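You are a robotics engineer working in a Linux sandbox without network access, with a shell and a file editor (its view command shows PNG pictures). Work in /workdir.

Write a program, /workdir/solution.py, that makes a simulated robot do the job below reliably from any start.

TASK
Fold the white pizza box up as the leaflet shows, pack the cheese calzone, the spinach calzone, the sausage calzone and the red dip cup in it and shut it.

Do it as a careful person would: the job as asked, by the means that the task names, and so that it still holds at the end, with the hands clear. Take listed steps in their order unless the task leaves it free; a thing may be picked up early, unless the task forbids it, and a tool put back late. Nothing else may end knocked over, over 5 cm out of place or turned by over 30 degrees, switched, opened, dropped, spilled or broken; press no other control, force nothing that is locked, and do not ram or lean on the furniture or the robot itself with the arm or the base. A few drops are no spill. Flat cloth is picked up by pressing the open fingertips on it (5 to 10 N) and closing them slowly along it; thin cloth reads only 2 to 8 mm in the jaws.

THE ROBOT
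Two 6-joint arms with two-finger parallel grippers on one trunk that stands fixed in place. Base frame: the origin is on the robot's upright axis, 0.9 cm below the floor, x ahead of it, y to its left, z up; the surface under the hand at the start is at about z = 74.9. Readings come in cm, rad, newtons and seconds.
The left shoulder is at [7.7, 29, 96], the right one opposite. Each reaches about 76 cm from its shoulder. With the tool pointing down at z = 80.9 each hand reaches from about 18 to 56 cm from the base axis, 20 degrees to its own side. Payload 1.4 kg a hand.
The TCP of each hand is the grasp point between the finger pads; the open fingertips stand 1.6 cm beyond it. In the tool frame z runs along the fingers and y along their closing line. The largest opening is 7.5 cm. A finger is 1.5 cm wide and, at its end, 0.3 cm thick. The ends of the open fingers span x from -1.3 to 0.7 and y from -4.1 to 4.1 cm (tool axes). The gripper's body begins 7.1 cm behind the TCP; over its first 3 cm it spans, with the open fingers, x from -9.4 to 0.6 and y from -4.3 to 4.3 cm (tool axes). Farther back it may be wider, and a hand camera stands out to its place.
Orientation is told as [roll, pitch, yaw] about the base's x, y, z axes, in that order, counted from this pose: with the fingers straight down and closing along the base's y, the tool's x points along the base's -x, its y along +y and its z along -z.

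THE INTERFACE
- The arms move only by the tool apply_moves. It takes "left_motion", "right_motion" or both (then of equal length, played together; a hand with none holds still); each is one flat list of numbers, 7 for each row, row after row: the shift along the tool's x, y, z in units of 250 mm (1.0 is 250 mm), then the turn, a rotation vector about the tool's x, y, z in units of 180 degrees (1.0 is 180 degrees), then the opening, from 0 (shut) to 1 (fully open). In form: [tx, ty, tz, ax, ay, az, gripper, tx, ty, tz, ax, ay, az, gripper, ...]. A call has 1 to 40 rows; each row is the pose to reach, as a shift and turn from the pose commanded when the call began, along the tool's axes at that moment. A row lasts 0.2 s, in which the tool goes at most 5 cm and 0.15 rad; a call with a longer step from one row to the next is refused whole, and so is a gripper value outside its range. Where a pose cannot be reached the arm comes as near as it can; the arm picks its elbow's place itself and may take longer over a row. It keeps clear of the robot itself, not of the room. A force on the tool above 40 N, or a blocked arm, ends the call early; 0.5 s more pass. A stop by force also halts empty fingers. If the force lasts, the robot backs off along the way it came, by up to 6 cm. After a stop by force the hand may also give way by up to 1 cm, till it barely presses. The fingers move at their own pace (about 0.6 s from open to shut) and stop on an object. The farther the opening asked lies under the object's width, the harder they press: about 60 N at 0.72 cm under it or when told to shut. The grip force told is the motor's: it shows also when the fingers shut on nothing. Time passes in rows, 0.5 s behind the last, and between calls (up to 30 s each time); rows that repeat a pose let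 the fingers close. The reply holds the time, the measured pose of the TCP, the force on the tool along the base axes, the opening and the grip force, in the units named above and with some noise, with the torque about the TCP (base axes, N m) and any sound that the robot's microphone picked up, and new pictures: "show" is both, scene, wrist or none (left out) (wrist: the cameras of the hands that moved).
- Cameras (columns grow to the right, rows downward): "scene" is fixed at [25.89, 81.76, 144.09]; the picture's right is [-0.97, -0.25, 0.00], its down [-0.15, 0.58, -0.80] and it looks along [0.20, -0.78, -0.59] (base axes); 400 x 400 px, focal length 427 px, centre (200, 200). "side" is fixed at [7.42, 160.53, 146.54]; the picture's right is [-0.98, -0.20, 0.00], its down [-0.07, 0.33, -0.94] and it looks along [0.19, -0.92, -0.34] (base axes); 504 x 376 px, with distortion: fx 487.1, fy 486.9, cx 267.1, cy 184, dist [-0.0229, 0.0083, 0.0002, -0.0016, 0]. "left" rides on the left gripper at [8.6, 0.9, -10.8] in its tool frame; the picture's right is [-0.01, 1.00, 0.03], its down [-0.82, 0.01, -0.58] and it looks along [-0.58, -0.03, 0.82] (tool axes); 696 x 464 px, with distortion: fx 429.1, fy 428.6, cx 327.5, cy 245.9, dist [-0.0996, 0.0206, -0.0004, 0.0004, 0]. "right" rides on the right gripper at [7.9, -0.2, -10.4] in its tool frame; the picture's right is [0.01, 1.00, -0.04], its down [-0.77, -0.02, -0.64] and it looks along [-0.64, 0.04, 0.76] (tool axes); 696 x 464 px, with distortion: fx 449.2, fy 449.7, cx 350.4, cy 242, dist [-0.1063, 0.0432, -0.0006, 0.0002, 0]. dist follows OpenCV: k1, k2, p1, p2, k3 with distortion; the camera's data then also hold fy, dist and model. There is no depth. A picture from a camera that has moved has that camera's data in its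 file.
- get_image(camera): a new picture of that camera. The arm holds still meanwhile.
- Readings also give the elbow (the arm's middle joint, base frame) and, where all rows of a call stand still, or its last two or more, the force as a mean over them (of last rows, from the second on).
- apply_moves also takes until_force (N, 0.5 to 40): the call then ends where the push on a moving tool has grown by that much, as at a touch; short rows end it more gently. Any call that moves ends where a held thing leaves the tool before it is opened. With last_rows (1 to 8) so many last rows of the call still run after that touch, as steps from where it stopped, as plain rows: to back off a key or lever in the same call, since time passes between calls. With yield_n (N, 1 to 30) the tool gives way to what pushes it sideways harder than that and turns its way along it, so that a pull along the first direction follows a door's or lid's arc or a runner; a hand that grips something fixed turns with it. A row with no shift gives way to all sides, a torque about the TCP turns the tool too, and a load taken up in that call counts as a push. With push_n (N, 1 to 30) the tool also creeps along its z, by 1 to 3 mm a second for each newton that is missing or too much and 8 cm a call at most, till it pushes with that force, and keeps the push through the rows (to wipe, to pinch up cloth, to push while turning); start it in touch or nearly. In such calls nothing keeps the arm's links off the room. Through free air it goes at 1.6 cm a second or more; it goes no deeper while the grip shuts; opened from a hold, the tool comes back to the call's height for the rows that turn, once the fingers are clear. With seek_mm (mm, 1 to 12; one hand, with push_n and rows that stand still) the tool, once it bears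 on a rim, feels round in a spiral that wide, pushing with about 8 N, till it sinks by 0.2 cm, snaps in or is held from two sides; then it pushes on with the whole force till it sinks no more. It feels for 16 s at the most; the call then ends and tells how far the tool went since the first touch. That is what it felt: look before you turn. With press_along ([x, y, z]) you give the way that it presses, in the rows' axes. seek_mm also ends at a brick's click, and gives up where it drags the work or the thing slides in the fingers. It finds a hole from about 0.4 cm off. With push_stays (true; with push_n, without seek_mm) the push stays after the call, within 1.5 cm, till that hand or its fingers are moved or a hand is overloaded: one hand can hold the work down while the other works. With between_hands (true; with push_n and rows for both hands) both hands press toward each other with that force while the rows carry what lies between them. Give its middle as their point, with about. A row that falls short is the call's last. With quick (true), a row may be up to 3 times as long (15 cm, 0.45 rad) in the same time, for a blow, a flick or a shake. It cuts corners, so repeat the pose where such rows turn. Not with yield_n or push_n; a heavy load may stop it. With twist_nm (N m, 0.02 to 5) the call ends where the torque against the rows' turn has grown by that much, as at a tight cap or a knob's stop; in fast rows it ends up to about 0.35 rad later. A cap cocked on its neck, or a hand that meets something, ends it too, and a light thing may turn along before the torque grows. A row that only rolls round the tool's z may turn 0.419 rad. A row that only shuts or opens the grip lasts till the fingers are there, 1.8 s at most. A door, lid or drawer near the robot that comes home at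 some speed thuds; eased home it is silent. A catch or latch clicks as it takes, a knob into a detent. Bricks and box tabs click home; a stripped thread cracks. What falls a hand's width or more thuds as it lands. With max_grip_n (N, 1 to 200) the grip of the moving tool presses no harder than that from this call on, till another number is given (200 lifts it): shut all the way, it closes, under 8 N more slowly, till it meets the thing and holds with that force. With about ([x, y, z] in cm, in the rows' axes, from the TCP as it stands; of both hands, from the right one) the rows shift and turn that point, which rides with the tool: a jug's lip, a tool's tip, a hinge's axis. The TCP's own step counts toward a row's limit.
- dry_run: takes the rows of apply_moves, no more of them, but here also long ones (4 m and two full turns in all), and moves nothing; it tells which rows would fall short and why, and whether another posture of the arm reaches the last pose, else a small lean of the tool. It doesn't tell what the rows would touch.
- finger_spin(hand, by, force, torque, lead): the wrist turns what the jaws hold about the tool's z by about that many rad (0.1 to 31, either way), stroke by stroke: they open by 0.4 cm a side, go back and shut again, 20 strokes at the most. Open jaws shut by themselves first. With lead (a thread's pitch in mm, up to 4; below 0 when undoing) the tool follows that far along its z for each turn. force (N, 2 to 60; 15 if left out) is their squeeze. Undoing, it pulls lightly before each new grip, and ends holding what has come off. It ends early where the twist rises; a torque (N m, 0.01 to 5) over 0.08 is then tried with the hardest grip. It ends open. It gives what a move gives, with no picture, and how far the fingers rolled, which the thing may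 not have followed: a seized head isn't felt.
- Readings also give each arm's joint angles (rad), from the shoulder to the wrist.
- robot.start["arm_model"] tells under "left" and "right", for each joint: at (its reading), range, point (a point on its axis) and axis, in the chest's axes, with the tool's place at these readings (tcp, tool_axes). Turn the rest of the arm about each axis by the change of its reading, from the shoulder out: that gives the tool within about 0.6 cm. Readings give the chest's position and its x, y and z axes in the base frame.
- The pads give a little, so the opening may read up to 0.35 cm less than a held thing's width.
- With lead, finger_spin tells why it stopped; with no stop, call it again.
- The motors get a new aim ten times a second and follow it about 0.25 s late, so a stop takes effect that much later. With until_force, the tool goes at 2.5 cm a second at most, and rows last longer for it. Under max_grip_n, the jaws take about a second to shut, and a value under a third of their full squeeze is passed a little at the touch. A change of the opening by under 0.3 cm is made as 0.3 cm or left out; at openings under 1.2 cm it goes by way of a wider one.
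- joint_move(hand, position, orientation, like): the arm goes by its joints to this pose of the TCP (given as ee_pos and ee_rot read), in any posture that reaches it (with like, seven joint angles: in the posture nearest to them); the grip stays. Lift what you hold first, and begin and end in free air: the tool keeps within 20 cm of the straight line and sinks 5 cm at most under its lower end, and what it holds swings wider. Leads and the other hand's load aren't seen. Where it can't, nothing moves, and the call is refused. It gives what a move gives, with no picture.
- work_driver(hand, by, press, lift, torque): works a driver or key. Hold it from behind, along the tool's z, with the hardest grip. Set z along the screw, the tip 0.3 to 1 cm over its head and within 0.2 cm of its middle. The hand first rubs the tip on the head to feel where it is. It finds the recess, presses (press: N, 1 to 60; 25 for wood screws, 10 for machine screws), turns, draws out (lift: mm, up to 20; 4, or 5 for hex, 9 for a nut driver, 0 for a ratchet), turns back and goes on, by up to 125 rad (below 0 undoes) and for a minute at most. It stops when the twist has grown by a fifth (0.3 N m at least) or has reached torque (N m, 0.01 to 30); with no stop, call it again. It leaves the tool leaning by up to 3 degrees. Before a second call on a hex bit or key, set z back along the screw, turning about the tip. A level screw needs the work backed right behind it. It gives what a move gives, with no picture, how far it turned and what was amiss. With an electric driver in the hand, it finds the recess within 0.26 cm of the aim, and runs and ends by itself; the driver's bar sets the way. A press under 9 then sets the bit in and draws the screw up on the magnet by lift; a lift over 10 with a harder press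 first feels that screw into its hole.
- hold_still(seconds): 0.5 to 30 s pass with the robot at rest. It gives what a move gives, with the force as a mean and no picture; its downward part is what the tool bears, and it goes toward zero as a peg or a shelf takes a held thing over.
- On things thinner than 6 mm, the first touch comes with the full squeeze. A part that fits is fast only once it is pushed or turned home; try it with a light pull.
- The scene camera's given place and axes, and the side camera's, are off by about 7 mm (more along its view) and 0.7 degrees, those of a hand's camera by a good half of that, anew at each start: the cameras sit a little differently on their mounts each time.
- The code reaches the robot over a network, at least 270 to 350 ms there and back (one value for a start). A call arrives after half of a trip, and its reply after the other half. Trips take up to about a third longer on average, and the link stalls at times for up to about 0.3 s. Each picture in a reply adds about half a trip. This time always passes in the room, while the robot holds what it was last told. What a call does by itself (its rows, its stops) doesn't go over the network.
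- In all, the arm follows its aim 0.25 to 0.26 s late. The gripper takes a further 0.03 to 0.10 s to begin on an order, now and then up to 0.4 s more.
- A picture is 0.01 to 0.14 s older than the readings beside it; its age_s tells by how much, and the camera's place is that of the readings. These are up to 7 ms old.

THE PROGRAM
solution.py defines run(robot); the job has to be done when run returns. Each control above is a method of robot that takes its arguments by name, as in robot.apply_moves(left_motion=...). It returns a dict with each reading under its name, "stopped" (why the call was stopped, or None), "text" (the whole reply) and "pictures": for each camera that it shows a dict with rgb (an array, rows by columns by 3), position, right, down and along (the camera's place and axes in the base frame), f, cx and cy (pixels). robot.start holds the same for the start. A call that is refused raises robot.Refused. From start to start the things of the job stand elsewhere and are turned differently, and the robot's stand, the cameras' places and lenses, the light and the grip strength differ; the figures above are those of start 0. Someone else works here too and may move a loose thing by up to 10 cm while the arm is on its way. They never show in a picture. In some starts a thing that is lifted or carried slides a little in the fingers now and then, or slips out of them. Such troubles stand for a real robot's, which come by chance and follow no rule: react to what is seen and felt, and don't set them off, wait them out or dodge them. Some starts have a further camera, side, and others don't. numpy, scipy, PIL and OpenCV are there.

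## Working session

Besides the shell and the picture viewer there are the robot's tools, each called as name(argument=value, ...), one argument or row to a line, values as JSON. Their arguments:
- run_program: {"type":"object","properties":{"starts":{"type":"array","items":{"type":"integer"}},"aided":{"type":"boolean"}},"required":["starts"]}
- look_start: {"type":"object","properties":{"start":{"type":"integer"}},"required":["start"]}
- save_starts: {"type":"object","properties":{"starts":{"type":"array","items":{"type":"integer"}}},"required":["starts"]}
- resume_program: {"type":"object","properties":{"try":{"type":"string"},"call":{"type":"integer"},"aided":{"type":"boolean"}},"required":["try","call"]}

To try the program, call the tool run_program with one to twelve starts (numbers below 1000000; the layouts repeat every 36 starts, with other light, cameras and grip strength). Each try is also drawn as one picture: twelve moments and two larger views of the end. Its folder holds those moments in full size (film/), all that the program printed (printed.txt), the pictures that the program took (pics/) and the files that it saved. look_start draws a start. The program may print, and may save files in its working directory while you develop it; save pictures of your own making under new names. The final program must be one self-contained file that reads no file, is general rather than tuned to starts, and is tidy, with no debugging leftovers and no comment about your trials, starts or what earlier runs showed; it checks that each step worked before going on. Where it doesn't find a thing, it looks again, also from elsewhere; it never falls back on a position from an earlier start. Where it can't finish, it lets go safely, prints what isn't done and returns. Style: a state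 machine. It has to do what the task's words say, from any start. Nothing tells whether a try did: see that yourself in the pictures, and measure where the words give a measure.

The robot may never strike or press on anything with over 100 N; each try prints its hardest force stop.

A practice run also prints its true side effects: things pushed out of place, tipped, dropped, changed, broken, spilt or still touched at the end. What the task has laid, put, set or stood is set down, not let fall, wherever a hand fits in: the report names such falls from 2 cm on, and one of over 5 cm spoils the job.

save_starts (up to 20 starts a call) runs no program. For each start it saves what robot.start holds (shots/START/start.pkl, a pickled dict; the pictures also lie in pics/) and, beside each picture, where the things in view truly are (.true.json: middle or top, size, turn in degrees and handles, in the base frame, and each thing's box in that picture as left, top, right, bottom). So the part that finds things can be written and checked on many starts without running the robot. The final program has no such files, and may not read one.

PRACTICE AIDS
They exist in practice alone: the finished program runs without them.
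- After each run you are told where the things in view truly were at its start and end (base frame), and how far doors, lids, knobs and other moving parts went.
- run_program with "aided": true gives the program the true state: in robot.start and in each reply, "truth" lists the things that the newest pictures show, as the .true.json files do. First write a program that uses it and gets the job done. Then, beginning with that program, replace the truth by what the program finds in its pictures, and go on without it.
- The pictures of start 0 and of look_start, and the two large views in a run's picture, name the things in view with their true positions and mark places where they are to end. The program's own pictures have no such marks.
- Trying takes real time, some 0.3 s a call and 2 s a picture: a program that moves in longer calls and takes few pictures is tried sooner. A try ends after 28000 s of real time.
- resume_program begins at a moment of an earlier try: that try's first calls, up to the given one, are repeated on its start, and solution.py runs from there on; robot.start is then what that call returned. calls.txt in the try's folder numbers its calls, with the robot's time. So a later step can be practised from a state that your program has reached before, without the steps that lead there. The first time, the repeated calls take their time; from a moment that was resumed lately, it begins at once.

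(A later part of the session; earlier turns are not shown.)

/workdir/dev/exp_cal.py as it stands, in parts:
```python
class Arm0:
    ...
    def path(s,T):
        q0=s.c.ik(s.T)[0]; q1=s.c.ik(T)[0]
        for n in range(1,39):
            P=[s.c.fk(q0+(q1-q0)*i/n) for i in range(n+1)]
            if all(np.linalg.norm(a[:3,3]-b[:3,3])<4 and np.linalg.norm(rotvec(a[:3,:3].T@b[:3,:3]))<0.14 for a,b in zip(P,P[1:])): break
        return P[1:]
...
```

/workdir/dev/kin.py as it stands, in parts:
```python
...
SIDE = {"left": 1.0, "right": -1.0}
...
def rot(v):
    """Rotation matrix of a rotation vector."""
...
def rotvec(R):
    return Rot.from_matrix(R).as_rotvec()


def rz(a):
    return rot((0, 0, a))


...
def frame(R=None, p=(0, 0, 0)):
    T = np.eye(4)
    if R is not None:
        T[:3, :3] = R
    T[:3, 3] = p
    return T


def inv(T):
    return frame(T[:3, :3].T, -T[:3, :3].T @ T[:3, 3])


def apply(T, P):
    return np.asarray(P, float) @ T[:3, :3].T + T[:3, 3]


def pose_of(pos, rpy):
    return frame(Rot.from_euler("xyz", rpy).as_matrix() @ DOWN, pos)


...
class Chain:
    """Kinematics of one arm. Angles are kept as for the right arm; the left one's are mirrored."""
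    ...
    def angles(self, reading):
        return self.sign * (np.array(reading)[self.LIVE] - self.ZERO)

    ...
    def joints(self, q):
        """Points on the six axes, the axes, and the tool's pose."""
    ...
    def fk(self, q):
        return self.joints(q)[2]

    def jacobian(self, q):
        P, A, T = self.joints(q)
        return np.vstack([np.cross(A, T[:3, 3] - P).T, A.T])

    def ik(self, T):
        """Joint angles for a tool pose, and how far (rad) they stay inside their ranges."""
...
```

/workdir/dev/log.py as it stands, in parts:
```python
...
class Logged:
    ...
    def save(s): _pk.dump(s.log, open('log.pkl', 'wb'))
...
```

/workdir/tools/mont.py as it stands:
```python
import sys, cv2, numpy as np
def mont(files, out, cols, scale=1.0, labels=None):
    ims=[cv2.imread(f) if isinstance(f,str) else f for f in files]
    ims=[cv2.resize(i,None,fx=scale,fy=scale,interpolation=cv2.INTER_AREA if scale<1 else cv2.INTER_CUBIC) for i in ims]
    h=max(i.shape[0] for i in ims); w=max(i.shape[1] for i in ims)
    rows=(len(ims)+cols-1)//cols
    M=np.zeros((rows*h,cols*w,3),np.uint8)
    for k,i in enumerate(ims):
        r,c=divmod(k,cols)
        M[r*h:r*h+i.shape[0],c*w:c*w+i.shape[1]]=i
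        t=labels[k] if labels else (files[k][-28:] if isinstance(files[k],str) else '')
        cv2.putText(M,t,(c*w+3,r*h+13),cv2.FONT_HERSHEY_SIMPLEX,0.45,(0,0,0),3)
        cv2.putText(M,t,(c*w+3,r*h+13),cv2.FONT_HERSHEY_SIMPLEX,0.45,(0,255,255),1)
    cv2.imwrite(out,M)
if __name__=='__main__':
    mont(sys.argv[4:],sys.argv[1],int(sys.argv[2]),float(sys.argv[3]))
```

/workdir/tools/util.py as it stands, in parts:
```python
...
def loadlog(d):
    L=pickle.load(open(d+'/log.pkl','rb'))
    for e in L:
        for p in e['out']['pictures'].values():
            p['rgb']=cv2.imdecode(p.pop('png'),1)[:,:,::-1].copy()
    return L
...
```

run_program(
  starts=[0,9,17],
  aided=true,
)

```text
start 0: the program ran to its end; ended at 142 s after 38 calls; force stops 0; side effects: none; picture: runs/004_start0/film.png
truly, at the start (base frame, cm): white pizza box middle [38.6, 2.3, 75.1], turned 165.0 degrees; cheese calzone middle [63.3, 34.3, 75.9], turned 14.0 degrees; white pizza box inside top [38.5, 2.2, 75.2], turned 165.0 degrees; spinach calzone middle [59.8, -45.5, 75.9], turned 137.0 degrees; sausage calzone middle [36.9, 34.8, 75.9], turned -119.0 degrees; red dip cup middle [25.4, -41.6, 76.2], turned 39.0 degrees; white pizza box right front ear middle [29.7, 18.5, 75.1], turned to -0.0 degrees (shut 90.0, open 0.0); white pizza box lid middle [31.8, -22.9, 75.1], turned to 0.0 degrees (shut 90.0, open 0.0); white pizza box back wall middle [35.1, -10.5, 75.1], turned to -0.0 degrees (shut 90.0, open 0.0); white pizza box right side middle [26.2, 5.7, 75.1], turned to 0.0 degrees (shut 90.0, open 0.0); white pizza box right lid wing middle [20.3, -20.2, 75.1], turned to 0.0 degrees (shut 90.0, open 0.0); white pizza box right back ear middle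 [22.8, -7.1, 75.1], turned to 0.0 degrees (shut 90.0, open 0.0); white pizza box front wall middle [42.0, 15.2, 75.1], turned to -0.0 degrees (shut 90.0, open 0.0); white pizza box wall top middle [42.8, 18.1, 75.1], turned to -0.0 degrees (shut 90.0, open 0.0); white pizza box inner wall middle [43.6, 20.9, 75.1], turned to 0.0 degrees (shut 90.0, open 0.0); white pizza box left lid wing middle [43.1, -26.3, 75.1], turned to 0.0 degrees (shut 90.0, open 0.0)
truly, at the end (base frame, cm): white pizza box middle [38.6, 2.3, 75.1], turned 165.0 degrees; cheese calzone middle [63.3, 34.3, 75.9], turned 14.0 degrees; white pizza box inside top [38.5, 2.2, 75.2], turned 165.0 degrees; spinach calzone middle [59.8, -45.5, 75.9], turned 137.0 degrees; sausage calzone middle [36.9, 34.8, 75.9], turned -119.0 degrees; red dip cup middle [25.4, -41.6, 76.2], turned 39.0 degrees; white pizza box right side middle [26.2, 5.7, 75.1], turned to 0.0 degrees (shut 90.0, open 0.0); white pizza box right back ear middle [22.8, -7.1, 75.1], turned to 0.0 degrees (shut 90.0, open 0.0); white pizza box back wall middle [35.1, -10.5, 75.1], turned to -0.0 degrees (shut 90.0, open 0.0); white pizza box right front ear middle [29.7, 18.5, 75.1], turned to -0.0 degrees (shut 90.0, open 0.0); white pizza box front wall middle [42.0, 15.2, 75.1], turned to -0.0 degrees (shut 90.0, open 0.0); white pizza box wall top middle [42.8, 18.1, 75.1], turned to -0.0 degrees (shut 90.0, open 0.0); white pizza box left side middle [51.0, -1.0, 75.1], turned to 0.0 degrees (shut 90.0, open 0.0); white pizza box inner wall middle [43.6, 20.9, 75.1], turned to 0.0 degrees (shut 90.0, open 0.0); white pizza box left back ear middle [47.5, -13.8, 75.1], turned to 0.0 degrees (shut 90.0, open 0.0); white pizza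 box left front ear middle [54.4, 11.8, 75.1], turned to -0.0 degrees (shut 90.0, open 0.0)
truly, parts that move: white pizza box right front ear turns from 90 (shut) to 0 (open) degrees: -0 at the start, -0 to -0 on the way, -0 at the end; white pizza box lid turns from 90 (shut) to 0 (open) degrees: 0 at the start, 0 to 0 on the way, 0 at the end; white pizza box back wall turns from 90 (shut) to 0 (open) degrees: -0 at the start, -0 to -0 on the way, -0 at the end; white pizza box right side turns from 90 (shut) to 0 (open) degrees: 0 at the start, 0 to 0 on the way, 0 at the end; white pizza box right lid wing turns from 90 (shut) to 0 (open) degrees: 0 at the start, 0 to 0 on the way, 0 at the end; white pizza box right back ear turns from 90 (shut) to 0 (open) degrees: 0 at the start, 0 to 0 on the way, 0 at the end; white pizza box front wall turns from 90 (shut) to 0 (open) degrees: -0 at the start, -0 to -0 on the way, -0 at the end; white pizza box wall top turns from 90 (shut) to 0 (open) degrees: -0 at the start, -0 to -0 on the way, -0 at the end
calls 38 cpu 1.7

start 9: the program ran to its end; ended at 128 s after 38 calls; force stops 0; side effects: none; picture: runs/004_start9/film.png
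truly, at the start (base frame, cm): white pizza box middle [47.8, 8.8, 75.0], turned 174.0 degrees; cheese calzone middle [28.6, 37.2, 75.9], turned 103.0 degrees; white pizza box inside top [47.8, 8.7, 75.2], turned 174.0 degrees; spinach calzone middle [31.0, 51.5, 75.9], turned -177.0 degrees; sausage calzone middle [48.7, -47.2, 75.9], turned -160.0 degrees; red dip cup middle [33.2, -33.5, 76.2], turned 53.0 degrees; white pizza box right side middle [35.0, 10.1, 75.0], turned to 0.0 degrees (shut 90.0, open 0.0); white pizza box right back ear middle [33.8, -3.1, 75.0], turned to 0.0 degrees (shut 90.0, open 0.0); white pizza box right lid wing middle [33.5, -16.4, 75.0], turned to 0.0 degrees (shut 90.0, open 0.0); white pizza box right front ear middle [36.3, 23.3, 75.0], turned to -0.0 degrees (shut 90.0, open 0.0); white pizza box back wall middle [46.5, -4.4, 75.0], turned to -0.0 degrees (shut 90.0, open 0.0); white pizza box lid middle [45.3, -17.2, 75.0], turned to 0.0 degrees (shut 90.0, open 0.0); white pizza box front wall middle [49.1, 22.1, 75.0], turned to -0.0 degrees (shut 90.0, open 0.0); white pizza box wall top middle [49.4, 25.1, 75.0], turned to -0.0 degrees (shut 90.0, open 0.0); white pizza box inner wall middle [49.6, 28.0, 75.0], turned to 0.0 degrees (shut 90.0, open 0.0); white pizza box lid flap middle [44.1, -29.5, 75.0], turned to 0.0 degrees (shut 90.0, open 0.0)
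truly, at the end (base frame, cm): white pizza box middle [47.8, 8.8, 75.0], turned 174.0 degrees; cheese calzone middle [28.6, 37.2, 75.9], turned 103.0 degrees; white pizza box inside top [47.8, 8.7, 75.2], turned 174.0 degrees; spinach calzone middle [31.0, 51.5, 75.9], turned -177.0 degrees; sausage calzone middle [48.7, -47.2, 75.9], turned -160.0 degrees; red dip cup middle [33.2, -33.5, 76.2], turned 53.0 degrees; white pizza box right back ear middle [33.8, -3.1, 75.0], turned to 0.0 degrees (shut 90.0, open 0.0); white pizza box back wall middle [46.5, -4.4, 75.0], turned to -0.0 degrees (shut 90.0, open 0.0); white pizza box right side middle [35.0, 10.1, 75.0], turned to 0.0 degrees (shut 90.0, open 0.0); white pizza box right lid wing middle [33.5, -16.4, 75.0], turned to 0.0 degrees (shut 90.0, open 0.0); white pizza box lid middle [45.3, -17.2, 75.0], turned to 0.0 degrees (shut 90.0, open 0.0); white pizza box left back ear middle [59.3, -5.6, 75.0], turned to 0.0 degrees (shut 90.0, open 0.0); white pizza box left side middle [60.6, 7.6, 75.0], turned to 0.0 degrees (shut 90.0, open 0.0); white pizza box right front ear middle [36.3, 23.3, 75.0], turned to -0.0 degrees (shut 90.0, open 0.0); white pizza box front wall middle [49.1, 22.1, 75.0], turned to -0.0 degrees (shut 90.0, open 0.0); white pizza box left lid wing middle [57.0, -18.7, 75.0], turned to 0.0 degrees (shut 90.0, open 0.0)
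truly, parts that move: white pizza box right side turns from 90 (shut) to 0 (open) degrees: 0 at the start, 0 to 0 on the way, 0 at the end; white pizza box right back ear turns from 90 (shut) to 0 (open) degrees: 0 at the start, 0 to 0 on the way, 0 at the end; white pizza box right lid wing turns from 90 (shut) to 0 (open) degrees: 0 at the start, 0 to 0 on the way, 0 at the end; white pizza box right front ear turns from 90 (shut) to 0 (open) degrees: -0 at the start, -0 to -0 on the way, -0 at the end; white pizza box back wall turns from 90 (shut) to 0 (open) degrees: -0 at the start, -0 to -0 on the way, -0 at the end; white pizza box lid turns from 90 (shut) to 0 (open) degrees: 0 at the start, 0 to 0 on the way, 0 at the end; white pizza box front wall turns from 90 (shut) to 0 (open) degrees: -0 at the start, -0 to -0 on the way, -0 at the end; white pizza box wall top turns from 90 (shut) to 0 (open) degrees: -0 at the start, -0 to -0 on the way, -0 at the end
calls 38 cpu 1.4

start 17: the program ran to its end; ended at 132 s after 38 calls; force stops 0; side effects: none; picture: runs/004_start17/film.png
truly, at the start (base frame, cm): white pizza box middle [43.9, 6.2, 75.1], turned -168.0 degrees; cheese calzone middle [25.9, 32.6, 76.0], turned -116.0 degrees; white pizza box inside top [43.9, 6.0, 75.2], turned -168.0 degrees; spinach calzone middle [46.2, 42.5, 76.0], turned 97.0 degrees; sausage calzone middle [65.9, -33.4, 76.0], turned -55.0 degrees; red dip cup middle [38.4, -35.6, 76.2], turned -74.0 degrees; white pizza box right back ear middle [34.1, -9.4, 75.1], turned to 0.0 degrees (shut 90.0, open 0.0); white pizza box front wall middle [41.1, 19.2, 75.1], turned to -0.0 degrees (shut 90.0, open 0.0); white pizza box right front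 ear middle [28.6, 16.5, 75.1], turned to -0.0 degrees (shut 90.0, open 0.0); white pizza box wall top middle [40.4, 22.2, 75.1], turned to -0.0 degrees (shut 90.0, open 0.0); white pizza box inner wall middle [39.8, 25.0, 75.1], turned to 0.0 degrees (shut 90.0, open 0.0); white pizza box right side middle [31.3, 3.5, 75.1], turned to 0.0 degrees (shut 90.0, open 0.0); white pizza box right lid wing middle [37.8, -22.2, 75.1], turned to 0.0 degrees (shut 90.0, open 0.0); white pizza box back wall middle [46.6, -6.8, 75.1], turned to -0.0 degrees (shut 90.0, open 0.0); white pizza box left front ear middle [53.6, 21.8, 75.1], turned to -0.0 degrees (shut 90.0, open 0.0); white pizza box lid middle [49.3, -19.3, 75.1], turned to 0.0 degrees (shut 90.0, open 0.0)
truly, at the end (base frame, cm): white pizza box middle [43.9, 6.2, 75.1], turned -168.0 degrees; cheese calzone middle [25.9, 32.6, 76.0], turned -116.0 degrees; white pizza box inside top [43.9, 6.0, 75.2], turned -168.0 degrees; spinach calzone middle [46.2, 42.5, 76.0], turned 97.0 degrees; sausage calzone middle [65.9, -33.4, 76.0], turned -55.0 degrees; red dip cup middle [38.4, -35.6, 76.2], turned -74.0 degrees; white pizza box back wall middle [46.6, -6.8, 75.1], turned to -0.0 degrees (shut 90.0, open 0.0); white pizza box lid middle [49.3, -19.3, 75.1], turned to 0.0 degrees (shut 90.0, open 0.0); white pizza box right back ear middle [34.1, -9.4, 75.1], turned to 0.0 degrees (shut 90.0, open 0.0); white pizza box right lid wing middle [37.8, -22.2, 75.1], turned to 0.0 degrees (shut 90.0, open 0.0); white pizza box left back ear middle [59.1, -4.1, 75.1], turned to 0.0 degrees (shut 90.0, open 0.0); white pizza box left lid wing middle [60.9, -17.2, 75.1], turned to 0.0 degrees (shut 90.0, open 0.0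); white pizza box lid flap middle [51.9, -31.4, 75.1], turned to 0.0 degrees (shut 90.0, open 0.0); white pizza box right side middle [31.3, 3.5, 75.1], turned to 0.0 degrees (shut 90.0, open 0.0); white pizza box left side middle [56.4, 8.9, 75.1], turned to 0.0 degrees (shut 90.0, open 0.0); white pizza box inner wall middle [39.8, 25.0, 75.1], turned to 0.0 degrees (shut 90.0, open 0.0)
truly, parts that move: white pizza box right back ear turns from 90 (shut) to 0 (open) degrees: 0 at the start, 0 to 0 on the way, 0 at the end; white pizza box front wall turns from 90 (shut) to 0 (open) degrees: -0 at the start, -0 to -0 on the way, -0 at the end; white pizza box right front ear turns from 90 (shut) to 0 (open) degrees: -0 at the start, -0 to -0 on the way, -0 at the end; white pizza box wall top turns from 90 (shut) to 0 (open) degrees: -0 at the start, -0 to -0 on the way, -0 at the end; white pizza box inner wall turns from 90 (shut) to 0 (open) degrees: 0 at the start, 0 to 0 on the way, 0 at the end; white pizza box right side turns from 90 (shut) to 0 (open) degrees: 0 at the start, 0 to 0 on the way, 0 at the end; white pizza box right lid wing turns from 90 (shut) to 0 (open) degrees: 0 at the start, 0 to 0 on the way, 0 at the end; white pizza box back wall turns from 90 (shut) to 0 (open) degrees: -0 at the start, -0 to -0 on the way, -0 at the end
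calls 38 cpu 1.5
```

```bash
cd /workdir; ls runs/004_start0 | head; cat > dev/cam.py <<'EOF'
import cv2


class Shot:
    """A picture with its lens and the camera's pose (columns: right, down, along)."""

    def __init__(self, pic):
        self.rgb = np.ascontiguousarray(pic["rgb"])
        self.K = np.array([[pic["f"], 0, pic["cx"] - 0.5], [0, pic.get("fy", pic["f"]), pic["cy"] - 0.5], [0, 0, 1]])
        self.dist = np.array(pic.get("dist", np.zeros(5)), float)
        u, _, vt = np.linalg.svd(np.array([pic["right"], pic["down"], pic["along"]], float).T)
        self.T = frame(u @ vt, pic["position"])
        self.size = np.array(self.rgb.shape[1::-1])
        self.grey = cv2.cvtColor(self.rgb, cv2.COLOR_RGB2GRAY).astype(np.float32)

    def pixels(self, C):
        """Pixels of points given in the camera's own frame; far outside for what is out of view."""
        z = np.maximum(C[..., 2], 1e-3)
        x, y = C[..., 0] / z, C[..., 1] / z
        k1, k2, p1, p2, k3 = self.dist
        r = np.minimum(x * x + y * y, 1.6)
        s = 1 + r * (k1 + r * (k2 + r * k3))
        u = x * s + 2 * p1 * x * y + p2 * (r + 2 * x * x)
        v = y * s + p1 * (r + 2 * y * y) + 2 * p2 * x * y
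        uv = np.stack([self.K[0, 0] * u + self.K[0, 2], self.K[1, 1] * v + self.K[1, 2]], -1)
        return np.where(C[..., 2:] > 0.5, np.clip(uv, -9e3, 9e3), -9e3)

    def project(self, P, T=None):
        return self.pixels(apply(inv(self.T if T is None else T), P))

    def rays(self, uv, T=None):
        xy = cv2.undistortPoints(np.asarray(uv, float).reshape(-1, 1, 2), self.K, self.dist)[:, 0]
        return np.c_[xy, np.ones(len(xy))] @ (self.T if T is None else T)[:3, :3].T

    def on_level(self, uv, z, T=None):
        T = self.T if T is None else T
        d = self.rays(uv, T)
        return T[:3, 3] + d * ((z - T[2, 3]) / np.minimum(d[:, 2], -1e-3))[:, None]

    def inside(self, uv, margin=2):
        return ((uv > margin) & (uv < self.size - 1 - margin)).all(-1)


def sample(image, uv):
    uv = np.asarray(uv, np.float32)
    return cv2.remap(image, uv[..., 0], uv[..., 1], cv2.INTER_LINEAR, borderMode=cv2.BORDER_REPLICATE)
EOF
cat > tmp/fit0.py <<'EOF'
import sys; sys.path[:0]=['tools','dev']
from util import *; from kin import *; from mont import mont
exec(open('dev/cam.py').read())
from scipy.optimize import least_squares
half=[(0,-21.95),(3.9,-21.95),(3.9,-22.25),(7.4,-22.25),(7.4,-21.95),(9.9,-21.95),(9.9,-16.65),(10.2,-16.65),(10.2,-16.3),(14.2,-16.3),(15.3,-14.3),(15.3,-10.4),(15.48,-10.4),(15.48,10.4),(15.3,10.4),(15.3,14.3),(14.2,16.3),(10.4,16.3),(10.2,16.2),(11.5,17.2),(13.0,19.2),(14.0,21.5),(14.0,33.9),(9.9,35.5),(9.9,36.3),(9.4,36.3),(8.0,40.7),(0,40.7)]
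def boxT(truth):
    T={t['name']:t for t in truth}
    b=T['white pizza box']
    M={'right front ear':(12.81,-13.26),'lid':(0,26.12),'back wall':(0,13.32),'right side':(12.82,0),'left side':(-12.82,0),'front wall':(0,-13.32),'inner wall':(0,-19.26),'lid flap':(0,38.47),'right back ear':(12.8,13.26),'right lid wing':(11.8,26.5),'left lid wing':(-11.8,26.5)}
    A=[(0,0)];Bp=[b['centre'][:2]]
    for k,v in M.items():
        if 'white pizza box '+k in T: A.append(v);Bp.append(T['white pizza box '+k]['centre'][:2])
    A=np.array(A)@[1,1j];Bp=np.array(Bp)@[1,1j]
    a=np.angle(((Bp-Bp.mean())*np.conj(A-A.mean())).sum()); c=Bp.mean()-np.exp(1j*a)*A.mean()
    return frame(rz(a),[c.real,c.imag,b['centre'][2]-0.02])
def edges(half):
    h=np.array(half,float); poly=np.r_[h,(h*[-1,1])[::-1][1:]]
    P=[];N=[]
    for a,b in zip(poly,poly[1:]):
        l=np.linalg.norm(b-a)
        if l<1: continue
        t=(b-a)/l
        for s in np.linspace(.4,l-.4,int(l/0.5)): P.append(a+t*s);N.append((t[1],-t[0]))
    return np.c_[P,np.full(len(P),0.14)],np.c_[N,np.zeros(len(P))]
def fit(sh,C,P,N,rs=(45,30,20,12,6,4,4)):
    g=cv2.GaussianBlur(sh.grey,(0,0),0.8)
    for r in rs:
        uv=sh.project(P,C); t=sh.project(P+0.1*np.cross(Z,N),C)-uv; n=np.c_[t[:,1],-t[:,0]]; n/=np.linalg.norm(n,axis=1)[:,None]+1e-9
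        n*=np.sign(((sh.project(P+0.1*N,C)-uv)*n).sum(1))[:,None]
        s=np.arange(-r-3,r+3.1,0.5)
        S=uv[:,None]+n[:,None]*s[None,:,None]
        v=sample(g,S); d=(v[:,:-4]-v[:,4:])[:,4:-4]; ss=s[6:-6]
        lo=v[:,12:]; hi=v[:,:-12]
        d=d*(lo>60)*(hi>150)*sh.inside(S[:,6:-6],4)
        k=d.argmax(1); ok=(d.max(1)>15)&sh.inside(uv,5)
        w=np.exp(-(np.arange(len(ss))[None]-k[:,None])**2/18)*np.maximum(d,0)**2
        off=(w*ss).sum(1)/(w.sum(1)+1e-9)
        tgt=uv+n*off[:,None]
        if ok.sum()<30: return C,0,9
        f=lambda x:np.r_[((sh.project(P[ok],C@frame(rot(x[:3]),x[3:]))-tgt[ok])*n[ok]).sum(1),x[3:]*(2 if r>10 else .2)]
        o=least_squares(f,np.zeros(6),loss='cauchy',f_scale=max(r/8,.7),x_scale=[.03]*3+[1]*3)
        C=C@frame(rot(o.x[:3]),o.x[3:])
    e=np.abs(o.fun[:-3])
    return C,(e<1.5).sum(),np.median(e)
if __name__=='__main__':
    P,N=edges(half); out=[]; acc=[];wt=[]
    s=25;X,Y=np.meshgrid(np.arange(-17,17,1/s),np.arange(-24,42,1/s),indexing='ij'); G=np.stack([X,Y,0*X+.14],-1)
    for st in (0,9,17):
        L=loadlog(f'runs/004_start{st}'); B=boxT(L[0]['out']['truth'])
        for e in L[1:]:
            for cam,p in e['out']['pictures'].items():
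                sh=Shot(p); C0=inv(B)@sh.T
                C,n,m=fit(sh,C0,P,N)
                out.append((st,e['n'],cam,C,n,m))
                if n>120 and m<0.9 and st!=9:
                    uv=sh.project(G,C); im=sample(sh.grey,uv); ok=sh.inside(uv)&(uv[...,1]<215)
                    im=im/np.percentile(im[ok],90); acc.append(np.where(ok,im,np.nan).astype(np.float16))
        print(st,[(int(o[4]),round(float(o[5]),1)) for o in out if o[0]==st])
    pickle.dump(out,open('tmp/fits.pkl','wb'))
    A=np.nan_to_num(np.nanmedian(np.array(acc,np.float32),0)); im=cv2.cvtColor(np.clip(A*230,0,255).astype(np.uint8),cv2.COLOR_GRAY2BGR)
    h=np.array(half,float); cv2.polylines(im,[((h+[17,24])[:,::-1]*s).astype(np.int32)],False,(0,0,255),1)
    np.save('tmp/A.npy',A); cv2.imwrite('tmp/m.png',im)
EOF
python3 tmp/fit0.py 2>&1 | tail
```

```text
calls.txt
film
film.png
log.pkl
pics
printed.txt
solution.py
/workdir/tmp/fit0.py:60: RuntimeWarning: All-NaN slice encountered
  A=np.nan_to_num(np.nanmedian(np.array(acc,np.float32),0)); im=cv2.cvtColor(np.clip(A*230,0,255).astype(np.uint8),cv2.COLOR_GRAY2BGR)
0 [(118, 0.5), (152, 0.3), (106, 0.2), (126, 0.2), (168, 0.3), (147, 0.2), (68, 0.4), (131, 0.1), (133, 0.4), (117, 0.5), (97, 0.2), (193, 0.1), (173, 0.2), (187, 0.2), (152, 0.3), (150, 0.4), (122, 0.3), (54, 1.0), (147, 0.2), (130, 0.1), (121, 0.1), (116, 0.1), (62, 0.2), (166, 0.1), (120, 0.3), (75, 0.3), (108, 0.2), (110, 0.1), (144, 0.2), (94, 0.1), (52, 0.6), (95, 0.3), (0, 9.0), (134, 0.2), (96, 0.4), (109, 0.2)]
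9 [(181, 0.3), (148, 0.4), (159, 0.1), (150, 0.1), (163, 0.3), (136, 0.3), (134, 0.3), (199, 0.2), (158, 0.3), (171, 0.2), (135, 0.1), (145, 0.2), (128, 0.2), (139, 0.5), (196, 0.2), (164, 0.2), (199, 0.4), (187, 0.5), (161, 0.2), (141, 0.1), (198, 0.3), (178, 0.3), (144, 0.1), (121, 0.2), (154, 0.1), (133, 0.2), (125, 0.2), (166, 0.2), (102, 0.2), (143, 0.2), (160, 0.1), (133, 0.2), (162, 0.2), (155, 0.3), (101, 0.2), (119, 0.1)]
17 [(200, 0.2), (149, 0.4), (177, 0.4), (73, 0.1), (114, 0.2), (135, 0.3), (142, 0.4), (219, 0.3), (141, 0.4), (80, 0.5), (120, 0.2), (140, 0.4), (129, 0.4), (109, 0.1), (176, 0.2), (166, 0.3), (168, 0.2), (159, 0.2), (163, 0.1), (152, 0.2), (220, 0.1), (70, 0.3), (202, 0.2), (167, 0.1), (150, 0.3), (170, 0.2), (152, 0.2), (165, 0.3), (132, 0.2), (144, 0.2), (140, 0.3), (124, 0.3), (85, 0.5), (127, 0.4), (139, 0.4), (104, 0.4)]
```

View /workdir/tmp/m.png

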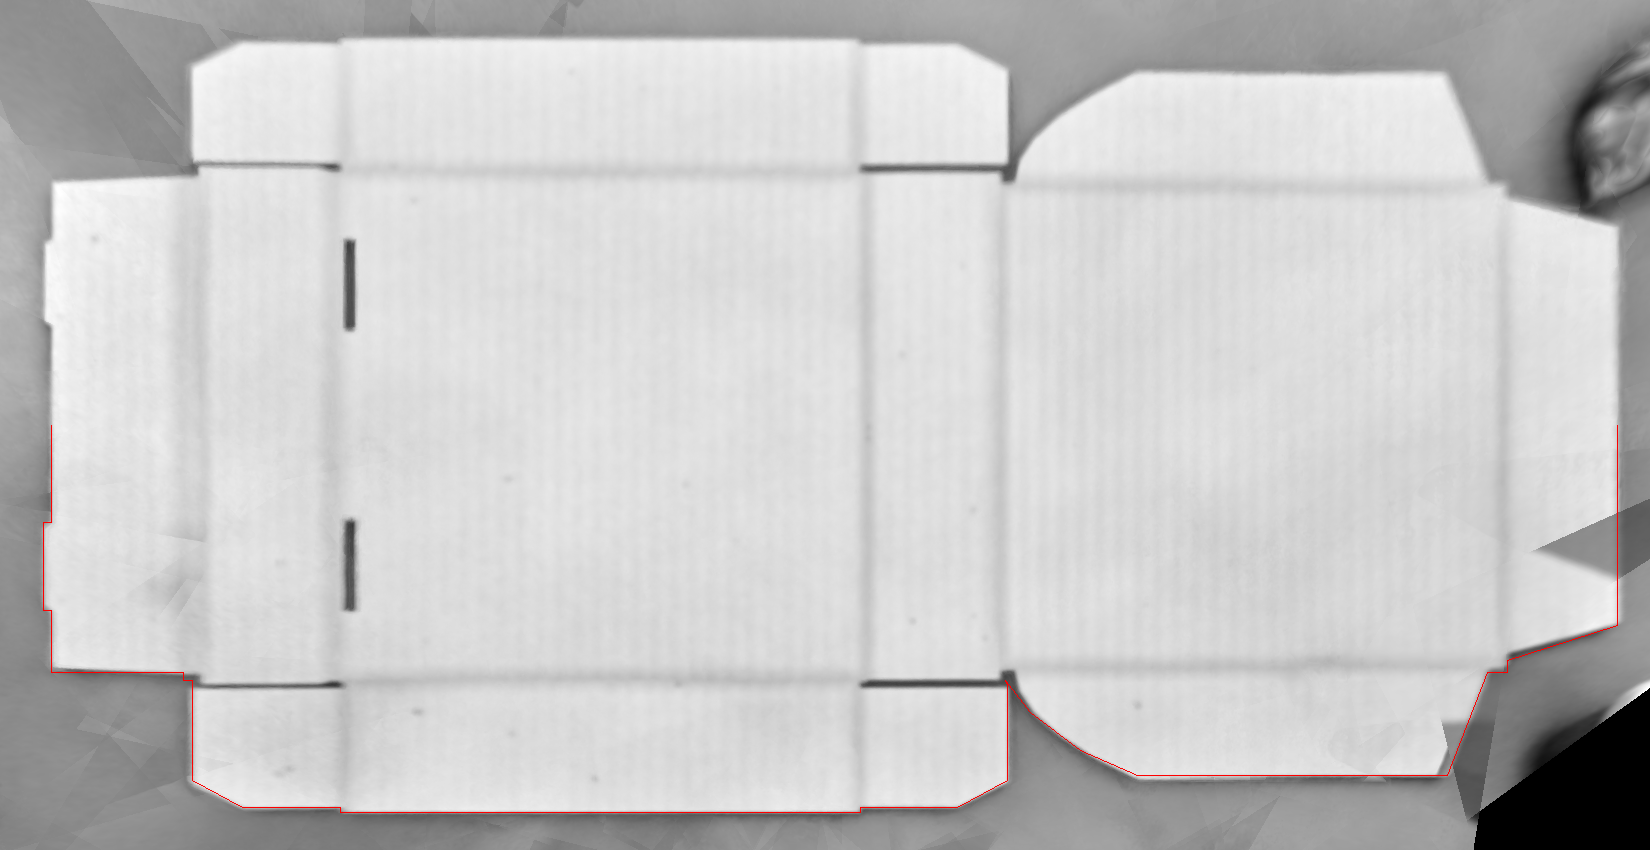

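```bash
cd /workdir; cat > tmp/err0.py <<'EOF'
import sys; sys.path[:0]=['tools','dev','tmp']
from fit0 import *
fits={(o[0],o[1]):o for o in pickle.load(open('tmp/fits.pkl','rb'))}
D={}
for st in (0,9,17):
    L=loadlog(f'runs/004_start{st}'); B=boxT(L[0]['out']['truth']); s0=L[0]['out']
    for h in SIDE:
        c=Chain(h,s0['arm_model'][h]); qp=c.angles(s0[h+'_joint angles']); rows=[]
        for e in L[1:]:
            if e['note']['hand']!=h: continue
            o=e['out']; T=pose_of(o[h+'_ee_pos'],o[h+'_ee_rot']); q=c.ik(T)[0]; qc=c.ik(e['note']['cmd'])[0]
            if (st,e['n']) in fits:
                f=fits[st,e['n']]; sh=Shot(o['pictures'][h]); M=inv(T)@sh.T
                Tt=B@f[3]@inv(M)
                rows.append(dict(q=q,qc=qc,dq=qc-qp,T=T,Tt=Tt,M=M,C=B@f[3],ok=f[4]>100 and f[5]<.5,F=o[h+'_mean force']))
                if st==9: print(h[0],'cmd-read',((qc-q)*1e3).round().astype(int),'dir',np.sign(qc-qp).astype(int),'true-read',((c.ik(Tt)[0]-q)*1e3).round().astype(int),(Tt[:3,3]-T[:3,3]).round(1),np.degrees(rotvec(T[:3,:3].T@Tt[:3,:3])).round(1))
            qp=qc
        D[st,h]=(c,rows)
pickle.dump(D,open('tmp/D.pkl','wb'))
EOF
python3 tmp/err0.py
```

```text
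l cmd-read [ -9  22  16 -21 -21  16] dir [-1  1  1 -1 -1  1] true-read [-20  13 -17  -8 -32 -24] [ 0.3 -0.7  0.2] [-1.2 -1.4 -0.7]
l cmd-read [ -7 -25  16 -22  16  15] dir [-1 -1  1 -1  1  1] true-read [-36  -3  21 -25 -48 -43] [-0.5 -0.4 -0.2] [-1.6  1.5 -0.6]
l cmd-read [  7  22 -18  13 -16 -12] dir [ 1  1 -1  1 -1 -1] true-read [-26  15 -14 -16 -33 -27] [ 0.2 -1.  -0.2] [-1.1 -2.  -0.5]
l cmd-read [ -2  24  12 -20  18 -12] dir [-1  1  1 -1  1 -1] true-read [-11  15 -26  -6 -37 -10] [ 0.5 -0.6  0.2] [-0.3 -2.1 -0.3]
l cmd-read [ -9  20  19  10 -20  19] dir [-1 -1  1  1 -1  1] true-read [-12  29 -42   2 -30 -19] [ 0.4 -0.9  0. ] [-1.1 -1.4 -0.7]
l cmd-read [ -4 -21   8  20  21 -11] dir [ 1 -1  1  1  1 -1] true-read [-35   7 -32  14 -53 -47] [ 0.4 -0.7  0.4] [-2.3 -1.3 -0.7]
l cmd-read [  0  24 -11  19 -19  11] dir [-1  1 -1  1 -1  1] true-read [-11  41 -73  23 -14  -3] [ 0.2 -0.9  0. ] [-0.6 -0.7  0.2]
l cmd-read [  0 -30  16 -23  21  20] dir [ 1 -1  1 -1  1  1] true-read [-28 -16  26 -29 -41 -36] [-0.2 -0.6 -0.1] [-1.9  0.9 -0.3]
l cmd-read [ -5 -26  24  12 -23 -16] dir [-1 -1  1  1 -1 -1] true-read [-36   6   0 -19 -41 -35] [-0.3 -1.  -0.1] [-1.8 -0.2 -0.1]
l cmd-read [ -7  18 -14  15 -18 -15] dir [-1  1 -1  1 -1 -1] true-read [-17  20 -18 -22 -43 -29] [ 0.8 -0.8 -0.2] [ 0.9 -2.8 -1.3]
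l cmd-read [  0  19  -5 -28  16  14] dir [ 1  1 -1 -1  1  1] true-read [-30  54 -95  43 -58 -49] [ 1.  -1.   0.2] [-1.5 -2.5 -1.1]
l cmd-read [  1 -30  15 -23 -17  19] dir [-1 -1  1 -1 -1  1] true-read [-21  14 -16 -15 -41 -23] [ 0.3 -0.8 -0.1] [-0.3 -2.2 -0.3]
l cmd-read [ -5  22 -24  22 -16  14] dir [-1  1 -1  1 -1  1] true-read [-27  13  -3 -13 -40 -39] [-0.3 -0.8 -0.2] [-2.  -0.1 -1. ]
l cmd-read [  1  26 -15  11  19  -8] dir [ 1  1 -1  1  1 -1] true-read [ -20   54 -102   47  -34  -24] [ 0.5 -0.7  0.2] [-1.8  0.  -0.2]
l cmd-read [ -7 -29  10 -15 -18  14] dir [-1 -1  1 -1 -1  1] true-read [-27 -21  45 -33 -37 -34] [-0.5 -0.5 -0.1] [-1.3  1.4 -0.5]
l cmd-read [  5 -26  16 -19  17 -13] dir [ 1 -1  1 -1  1 -1] true-read [-33   3  -3 -28 -56 -36] [ 0.5 -0.6 -0.3] [-0.2 -2.9  0.2]
l cmd-read [ -6  21  13 -21 -17  20] dir [-1  1  1 -1 -1  1] true-read [-51  22  -5 -18 -61 -66] [-0.3 -1.2 -0.2] [-2.7 -0.3 -1.2]
l cmd-read [  8  33 -39 -10  18  21] dir [ 1  1 -1 -1  1  1] true-read [-49  -1  16 -28 -62 -51] [-0.6 -1.1 -0.1] [-2.5  0.5 -0.5]
r cmd-read [ -1  26 -14 -28 -17 -10] dir [ 1  1 -1 -1 -1 -1] true-read [ -7  52 -80  67  10 -48] [ 0.6 -0.3 -0.2] [-1.8  1.3 -2. ]
r cmd-read [ -5  31 -22  21 -21  12] dir [ 1  1 -1  1 -1  1] true-read [-11  39 -60  58   8 -52] [ 0.4 -0.8 -0.4] [-0.8  1.8 -1.8]
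r cmd-read [  6 -28  19  13  19  14] dir [ 1 -1  1  1  1  1] true-read [-12  11  -1  17   5 -49] [ 0.1 -0.8 -0.3] [ 0.7  1.5 -2.3]
r cmd-read [  3  17  -8  16 -18 -13] dir [-1  1 -1  1 -1 -1] true-read [ -4  24 -24  20   8 -43] [ 0.3 -0.3 -0.3] [-0.6  1.  -1.9]
r cmd-read [  5 -30  13 -19  20 -11] dir [ 1 -1  1 -1  1 -1] true-read [-16  22 -12  17   5 -57] [ 0.6 -0.4 -0.3] [-1.3  1.4 -3.2]
r cmd-read [  8  23 -19  23 -17  -4] dir [-1  1 -1  1 -1 -1] true-read [ -23   65 -101   78   -9  -59] [ 1.1 -0.4 -0.2] [-2.6  0.5 -2.5]
r cmd-read [ -6  26 -16  16 -20  11] dir [-1  1 -1  1 -1  1] true-read [ -5  21 -22  33  11 -53] [ 0.1 -0.6 -0.5] [ 0.1  1.7 -2.1]
r cmd-read [ -1 -35  11 -15  18  14] dir [ 1 -1  1 -1  1  1] true-read [-17  21 -13  31  -1 -63] [ 0.2 -1.1 -0.7] [ 0.8  1.7 -2.1]
r cmd-read [ -1  35 -27  23  18 -13] dir [ 1  1 -1  1  1 -1] true-read [-23 -38  65 -12 -14 -73] [ 0.6 -1.5  0. ] [-0.6  1.2 -3.3]
r cmd-read [  3 -37   4  12 -23 -15] dir [-1 -1  1  1 -1 -1] true-read [ -6   5   9  11  14 -41] [-0.  -0.8 -0.4] [ 0.4  1.6 -2. ]
r cmd-read [  2  27 -19 -18 -19  16] dir [ 1  1 -1 -1 -1  1] true-read [-24  43 -80  80 -12 -65] [ 0.2 -1.3 -0.1] [ 1.9  1.4 -2.1]
r cmd-read [  1 -38  17 -21  18 -15] dir [ 1 -1  1 -1  1 -1] true-read [-15  24 -22  29   5 -55] [ 0.7 -0.5 -0.3] [-1.2  1.6 -3.3]
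r cmd-read [ -8 -41  31  17  21  -7] dir [-1 -1  1  1  1  1] true-read [-27  25 -35  22  -5 -76] [ 1.  -0.2  0.1] [-1.3  0.7 -3.6]
r cmd-read [ -3  25 -29  30 -17   0] dir [-1  1 -1  1 -1 -1] true-read [-20  45 -74  57   1 -64] [ 1.  -0.4  0.1] [-1.5  1.  -2.8]
r cmd-read [  6 -26 -26   6  23  13] dir [ 1 -1 -1 -1  1  1] true-read [-11   6  11   6   4 -51] [ 0.1 -0.8 -0.4] [ 0.3  1.4 -2.8]
r cmd-read [  2 -27  17 -27  20 -12] dir [ 1 -1  1 -1  1 -1] true-read [-21  22  -9   5   5 -66] [ 0.8 -0.4 -0.3] [-1.1  1.1 -3.4]
r cmd-read [ -6  26 -21  25 -16  11] dir [-1  1 -1  1 -1  1] true-read [  2  20 -33  47  10 -30] [-0.2 -0.4  0.1] [ 0.8  1.8 -2.3]
r cmd-read [ 4 17 13 -6 20 -8] dir [ 1  1  1 -1  1 -1] true-read [ -41   51 -115   96  -27  -77] [ 1.6 -0.3  0.6] [-3.   0.2 -3.4]
```

```bash
cd /workdir; cat > tmp/err1.py <<'EOF'
import sys; sys.path[:0]=['tools','dev','tmp']
from fit0 import *
D=pickle.load(open('tmp/D.pkl','rb'))
def grav(c,q):
    P,A,T=c.joints(q)
    ms=[((P[1]+P[2])/2,1.0,1),((P[2]+P[3])/2,0.9,2),((P[3]+P[4])/2,.45,3),(apply(T,[-4.4,0,-15]),.4,4),(apply(T,[-3.5,0,-8]),.6,5)]
    return np.array([sum(np.cross(p-P[j],[0,0,-9.81*m/100])@A[j] for p,m,k in ms if k>=j) for j in range(6)])
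def model(c,r,x,use):
    dq=np.zeros(6)
    if 'off' in use: dq+=x[:6]
    if 'sag' in use: dq+=x[12:18]*grav(c,r['q'])
    if 'back' in use: dq+=x[18:24]*np.tanh((r['qc']-r['q'])/0.005)
    if 'gsign' in use: dq+=x[24:30]*np.tanh(grav(c,r['q'])/0.1)
    T=c.fk(r['q']+dq)
    if 'mount' in use: T=T@frame(rot(x[6:9]),x[9:12]*20)
    if 'base' in use: T=frame(None,c.base)@frame(rot(x[30:33]),x[33:36]*20)@frame(None,-c.base)@T
    return T
for use in (['mount'],['mount','base'],['off','mount'],['off','mount','sag'],['off','mount','sag','back'],['off','mount','sag','back','gsign'],['off','mount','sag','back','gsign','base']):
    print(use)
    for k,(c,rows) in D.items():
        rows=[r for r in rows if r['ok']]
        def f(x):
            o=[]
            for r in rows:
                T=model(c,r,x,use); 
                o.append(np.r_[T[:3,3]-r['Tt'][:3,3],np.degrees(rotvec(T[:3,:3]@r['Tt'][:3,:3].T))*.5])
            return np.r_[np.ravel(o),x*2]
        o=least_squares(f,np.zeros(36),loss='soft_l1',f_scale=.2)
        e=o.fun[:-36].reshape(-1,6); x=o.x
        print('  ',k,len(rows),(np.sqrt((e**2).mean(0))*[1,1,1,2,2,2]).round(2), *( [(x[:6]*1e3).round(),(x[6:9]*1e3).round(),(x[9:12]*20).round(2),(x[12:18]*1e3).round(1),(x[18:24]*1e3).round()] if use==['off','mount','sag','back'] else []))
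EOF
python3 tmp/err1.py
```

```text
['mount']
   (0, 'left') 15 [0.23 0.47 0.26 1.84 1.9  0.76]
   (0, 'right') 11 [0.33 0.83 0.14 1.02 0.66 0.86]
   (9, 'left') 18 [0.22 0.29 0.18 1.15 1.12 0.58]
   (9, 'right') 18 [0.35 0.38 0.29 0.82 1.11 0.47]
   (17, 'left') 16 [0.44 0.5  0.27 1.27 1.5  0.78]
   (17, 'right') 16 [0.25 0.23 0.39 0.37 0.89 0.23]
['mount', 'base']
   (0, 'left') 15 [0.22 0.31 0.41 0.72 0.74 0.61]
   (0, 'right') 11 [0.3  0.65 0.21 0.82 0.42 0.78]
   (9, 'left') 18 [0.21 0.18 0.26 0.81 0.61 0.5 ]
   (9, 'right') 18 [0.32 0.35 0.3  0.26 0.65 0.27]
   (17, 'left') 16 [0.1  0.28 0.34 0.77 0.63 0.39]
   (17, 'right') 16 [0.21 0.14 0.31 0.3  0.72 0.21]
['off', 'mount']
   (0, 'left') 15 [0.27 0.35 0.26 0.56 0.47 0.65]
   (0, 'right') 11 [0.31 0.69 0.22 0.79 0.47 0.79]
   (9, 'left') 18 [0.22 0.23 0.17 0.33 0.48 0.44]
   (9, 'right') 18 [0.35 0.28 0.27 0.28 0.63 0.27]
   (17, 'left') 16 [0.22 0.27 0.34 0.4  0.4  0.4 ]
   (17, 'right') 16 [0.23 0.15 0.36 0.34 0.73 0.23]
['off', 'mount', 'sag']
   (0, 'left') 15 [0.28 0.33 0.22 0.57 0.5  0.65]
   (0, 'right') 11 [0.31 0.68 0.17 0.83 0.46 0.78]
   (9, 'left') 18 [0.23 0.23 0.17 0.26 0.47 0.43]
   (9, 'right') 18 [0.32 0.26 0.21 0.22 0.68 0.28]
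   (17, 'left') 16 [0.19 0.27 0.25 0.46 0.32 0.38]
   (17, 'right') 16 [0.23 0.15 0.35 0.31 0.74 0.24]
['off', 'mount', 'sag', 'back']
   (0, 'left') 15 [0.24 0.34 0.25 0.55 0.49 0.61] [-23.  38. -88.  23. -64.   6.] [-4.  2.  6.] [-0.   -0.06  0.43] [ -0.   -1.2   9.9  -5.9   4.3 -39.7] [-2. -0.  2.  0.  0. -2.]
   (0, 'right') 11 [0.31 0.68 0.17 0.84 0.44 0.75] [ -3. -28.   3. -37.   9.   5.] [-1.  3. 10.] [-0.1  -0.5  -1.15] [  0.    0.9   8.6  -6.  -17.9 -12.9] [-1. -0. -1. -2. -1. -2.]
   (9, 'left') 18 [0.22 0.23 0.17 0.23 0.46 0.4 ] [-19. -10.  15. -13. -41. -15.] [ 2. -1. -8.] [-0.34 -0.62  0.29] [ 0.   0.5 -2.4 12.2  6.1 -1.9] [-3.  0.  1.  1. -4. -1.]
   (9, 'right') 18 [0.32 0.26 0.19 0.21 0.68 0.26] [ -7.  28. -70.  38.   6. -26.] [ -2.   3. -22.] [ 0.18 -0.35  0.41] [ 0.  -1.5  8.6 16.4 17.9 31.2] [-1. -2.  0. -1.  0. -0.]
   (17, 'left') 16 [0.19 0.28 0.26 0.48 0.28 0.33] [-19. -73.  49. -77. -13.  11.] [-7.  9. 18.] [-0.67 -0.63  0.16] [-0.   4.8  3.  -9.2 14.7 36. ] [-2.  1.  1. -2. -2. -1.]
   (17, 'right') 16 [0.22 0.13 0.35 0.3  0.76 0.23] [  1.   0. -10. -28.  10. -20.] [  9.   9. -17.] [ 0.55 -0.24 -0.63] [ 0.  -0.4  7.3  1.5 -5.2 11.3] [-2. -2.  0. -0. -0. -1.]
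['off', 'mount', 'sag', 'back', 'gsign']
   (0, 'left') 15 [0.23 0.33 0.24 0.57 0.51 0.59]
   (0, 'right') 11 [0.31 0.68 0.17 0.83 0.45 0.74]
   (9, 'left') 18 [0.23 0.23 0.17 0.22 0.42 0.4 ]
   (9, 'right') 18 [0.31 0.25 0.18 0.22 0.69 0.26]
   (17, 'left') 16 [0.18 0.28 0.25 0.47 0.31 0.32]
   (17, 'right') 16 [0.23 0.13 0.36 0.3  0.69 0.24]
['off', 'mount', 'sag', 'back', 'gsign', 'base']
   (0, 'left') 15 [0.21 0.28 0.2  0.55 0.45 0.57]
   (0, 'right') 11 [0.3  0.67 0.12 0.78 0.46 0.69]
   (9, 'left') 18 [0.18 0.21 0.14 0.21 0.42 0.39]
   (9, 'right') 18 [0.27 0.17 0.15 0.21 0.61 0.26]
   (17, 'left') 16 [0.09 0.18 0.23 0.36 0.24 0.3 ]
   (17, 'right') 16 [0.19 0.1  0.28 0.25 0.7  0.19]
```

```bash
cd /workdir; cat > tmp/err2.py <<'EOF'
import sys; sys.path[:0]=['tools','dev','tmp']
from fit0 import *
for st in (0,9,17):
    L=loadlog(f'runs/004_start{st}'); s0=L[0]['out']
    for h in SIDE:
        c=Chain(h,s0['arm_model'][h]); A=[];Bq=[];qp=c.angles(s0[h+'_joint angles']);S=[]
        for e in L[1:]:
            if e['note']['hand']!=h: continue
            o=e['out']; T=pose_of(o[h+'_ee_pos'],o[h+'_ee_rot']); q=c.ik(T)[0]; qc=c.ik(e['note']['cmd'])[0]
            J=c.jacobian(q); J[:3]/=100
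            A.append(-J.T@np.r_[o[h+'_mean force'],o[h+'_ft_torque']]); Bq.append(qc-q); S.append(np.where(abs(qc-qp)>.12,np.sign(qc-qp),np.nan)); qp=qc
        A=np.array(A);Bq=np.array(Bq);S=np.array(S)
        k=np.array([np.polyfit(Bq[:,j],A[:,j],1) for j in range(6)])
        print(st,h,'kp',k[:,0].round(1),'b',k[:,1].round(2),'res',(A-Bq*k[:,0]-k[:,1]).std(0).round(2),'dead',(np.nanmean(Bq*S,0)*1e3).round(),'sd',(np.nanstd(Bq*S,0)*1e3).round())
EOF
python3 tmp/err2.py; python3 tools/mont.py tmp/m.png 2 1 runs/004_start17/film/{04,05,08,09}*.png
```

```text
0 left kp [ 13.3 -20.3  73.9 -19.7   0.8   9.4] b [ 0.07 -0.27  0.04 -0.3   0.01 -0.03] res [0.38 0.4  0.76 1.3  0.09 0.17] dead [ 4. 27. 20. 19. 16. 13.] sd [4. 5. 8. 6. 3. 3.]
0 right kp [ 13.4 -15.4  67.9 -15.1   3.9   3.3] b [-0.17 -0.19 -0.13 -0.25 -0.01  0.06] res [0.33 0.41 0.65 0.96 0.1  0.1 ] dead [ 4. 23. 16. 22. 17. 13.] sd [3. 5. 6. 4. 2. 3.]
9 left kp [  0.  -12.9  61.4 -17.5   3.    2.5] b [-0.18  0.01 -0.01 -0.09  0.05 -0.03] res [0.22 0.54 0.92 1.09 0.07 0.13] dead [ 3. 25. 16. 19. 18. 14.] sd [4. 4. 8. 6. 2. 4.]
9 right kp [ 29.8 -14.7  75.9 -28.4   4.    2.8] b [-0.14 -0.35 -0.07 -0.19  0.03 -0.01] res [0.52 0.37 0.73 1.13 0.14 0.16] dead [ 0. 29. 19. 22. 19. 11.] sd [5. 6. 6. 5. 2. 4.]
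17 left kp [ 14.8 -18.5  83.   -0.6   5.2   5.3] b [ 0.06 -0.39  0.16 -0.26 -0.02 -0.02] res [0.45 0.44 0.56 1.3  0.09 0.19] dead [ 2. 25. 20. 24. 21. 17.] sd [3. 4. 5. 4. 3. 2.]
17 right kp [ 31.  -13.1  80.8 -29.7   5.4   2.3] b [-0.13 -0.32  0.13  0.03  0.04  0.02] res [0.43 0.51 0.61 1.13 0.13 0.14] dead [ 5. 29. 17. 18. 15. 12.] sd [3. 4. 7. 5. 3. 2.]
```

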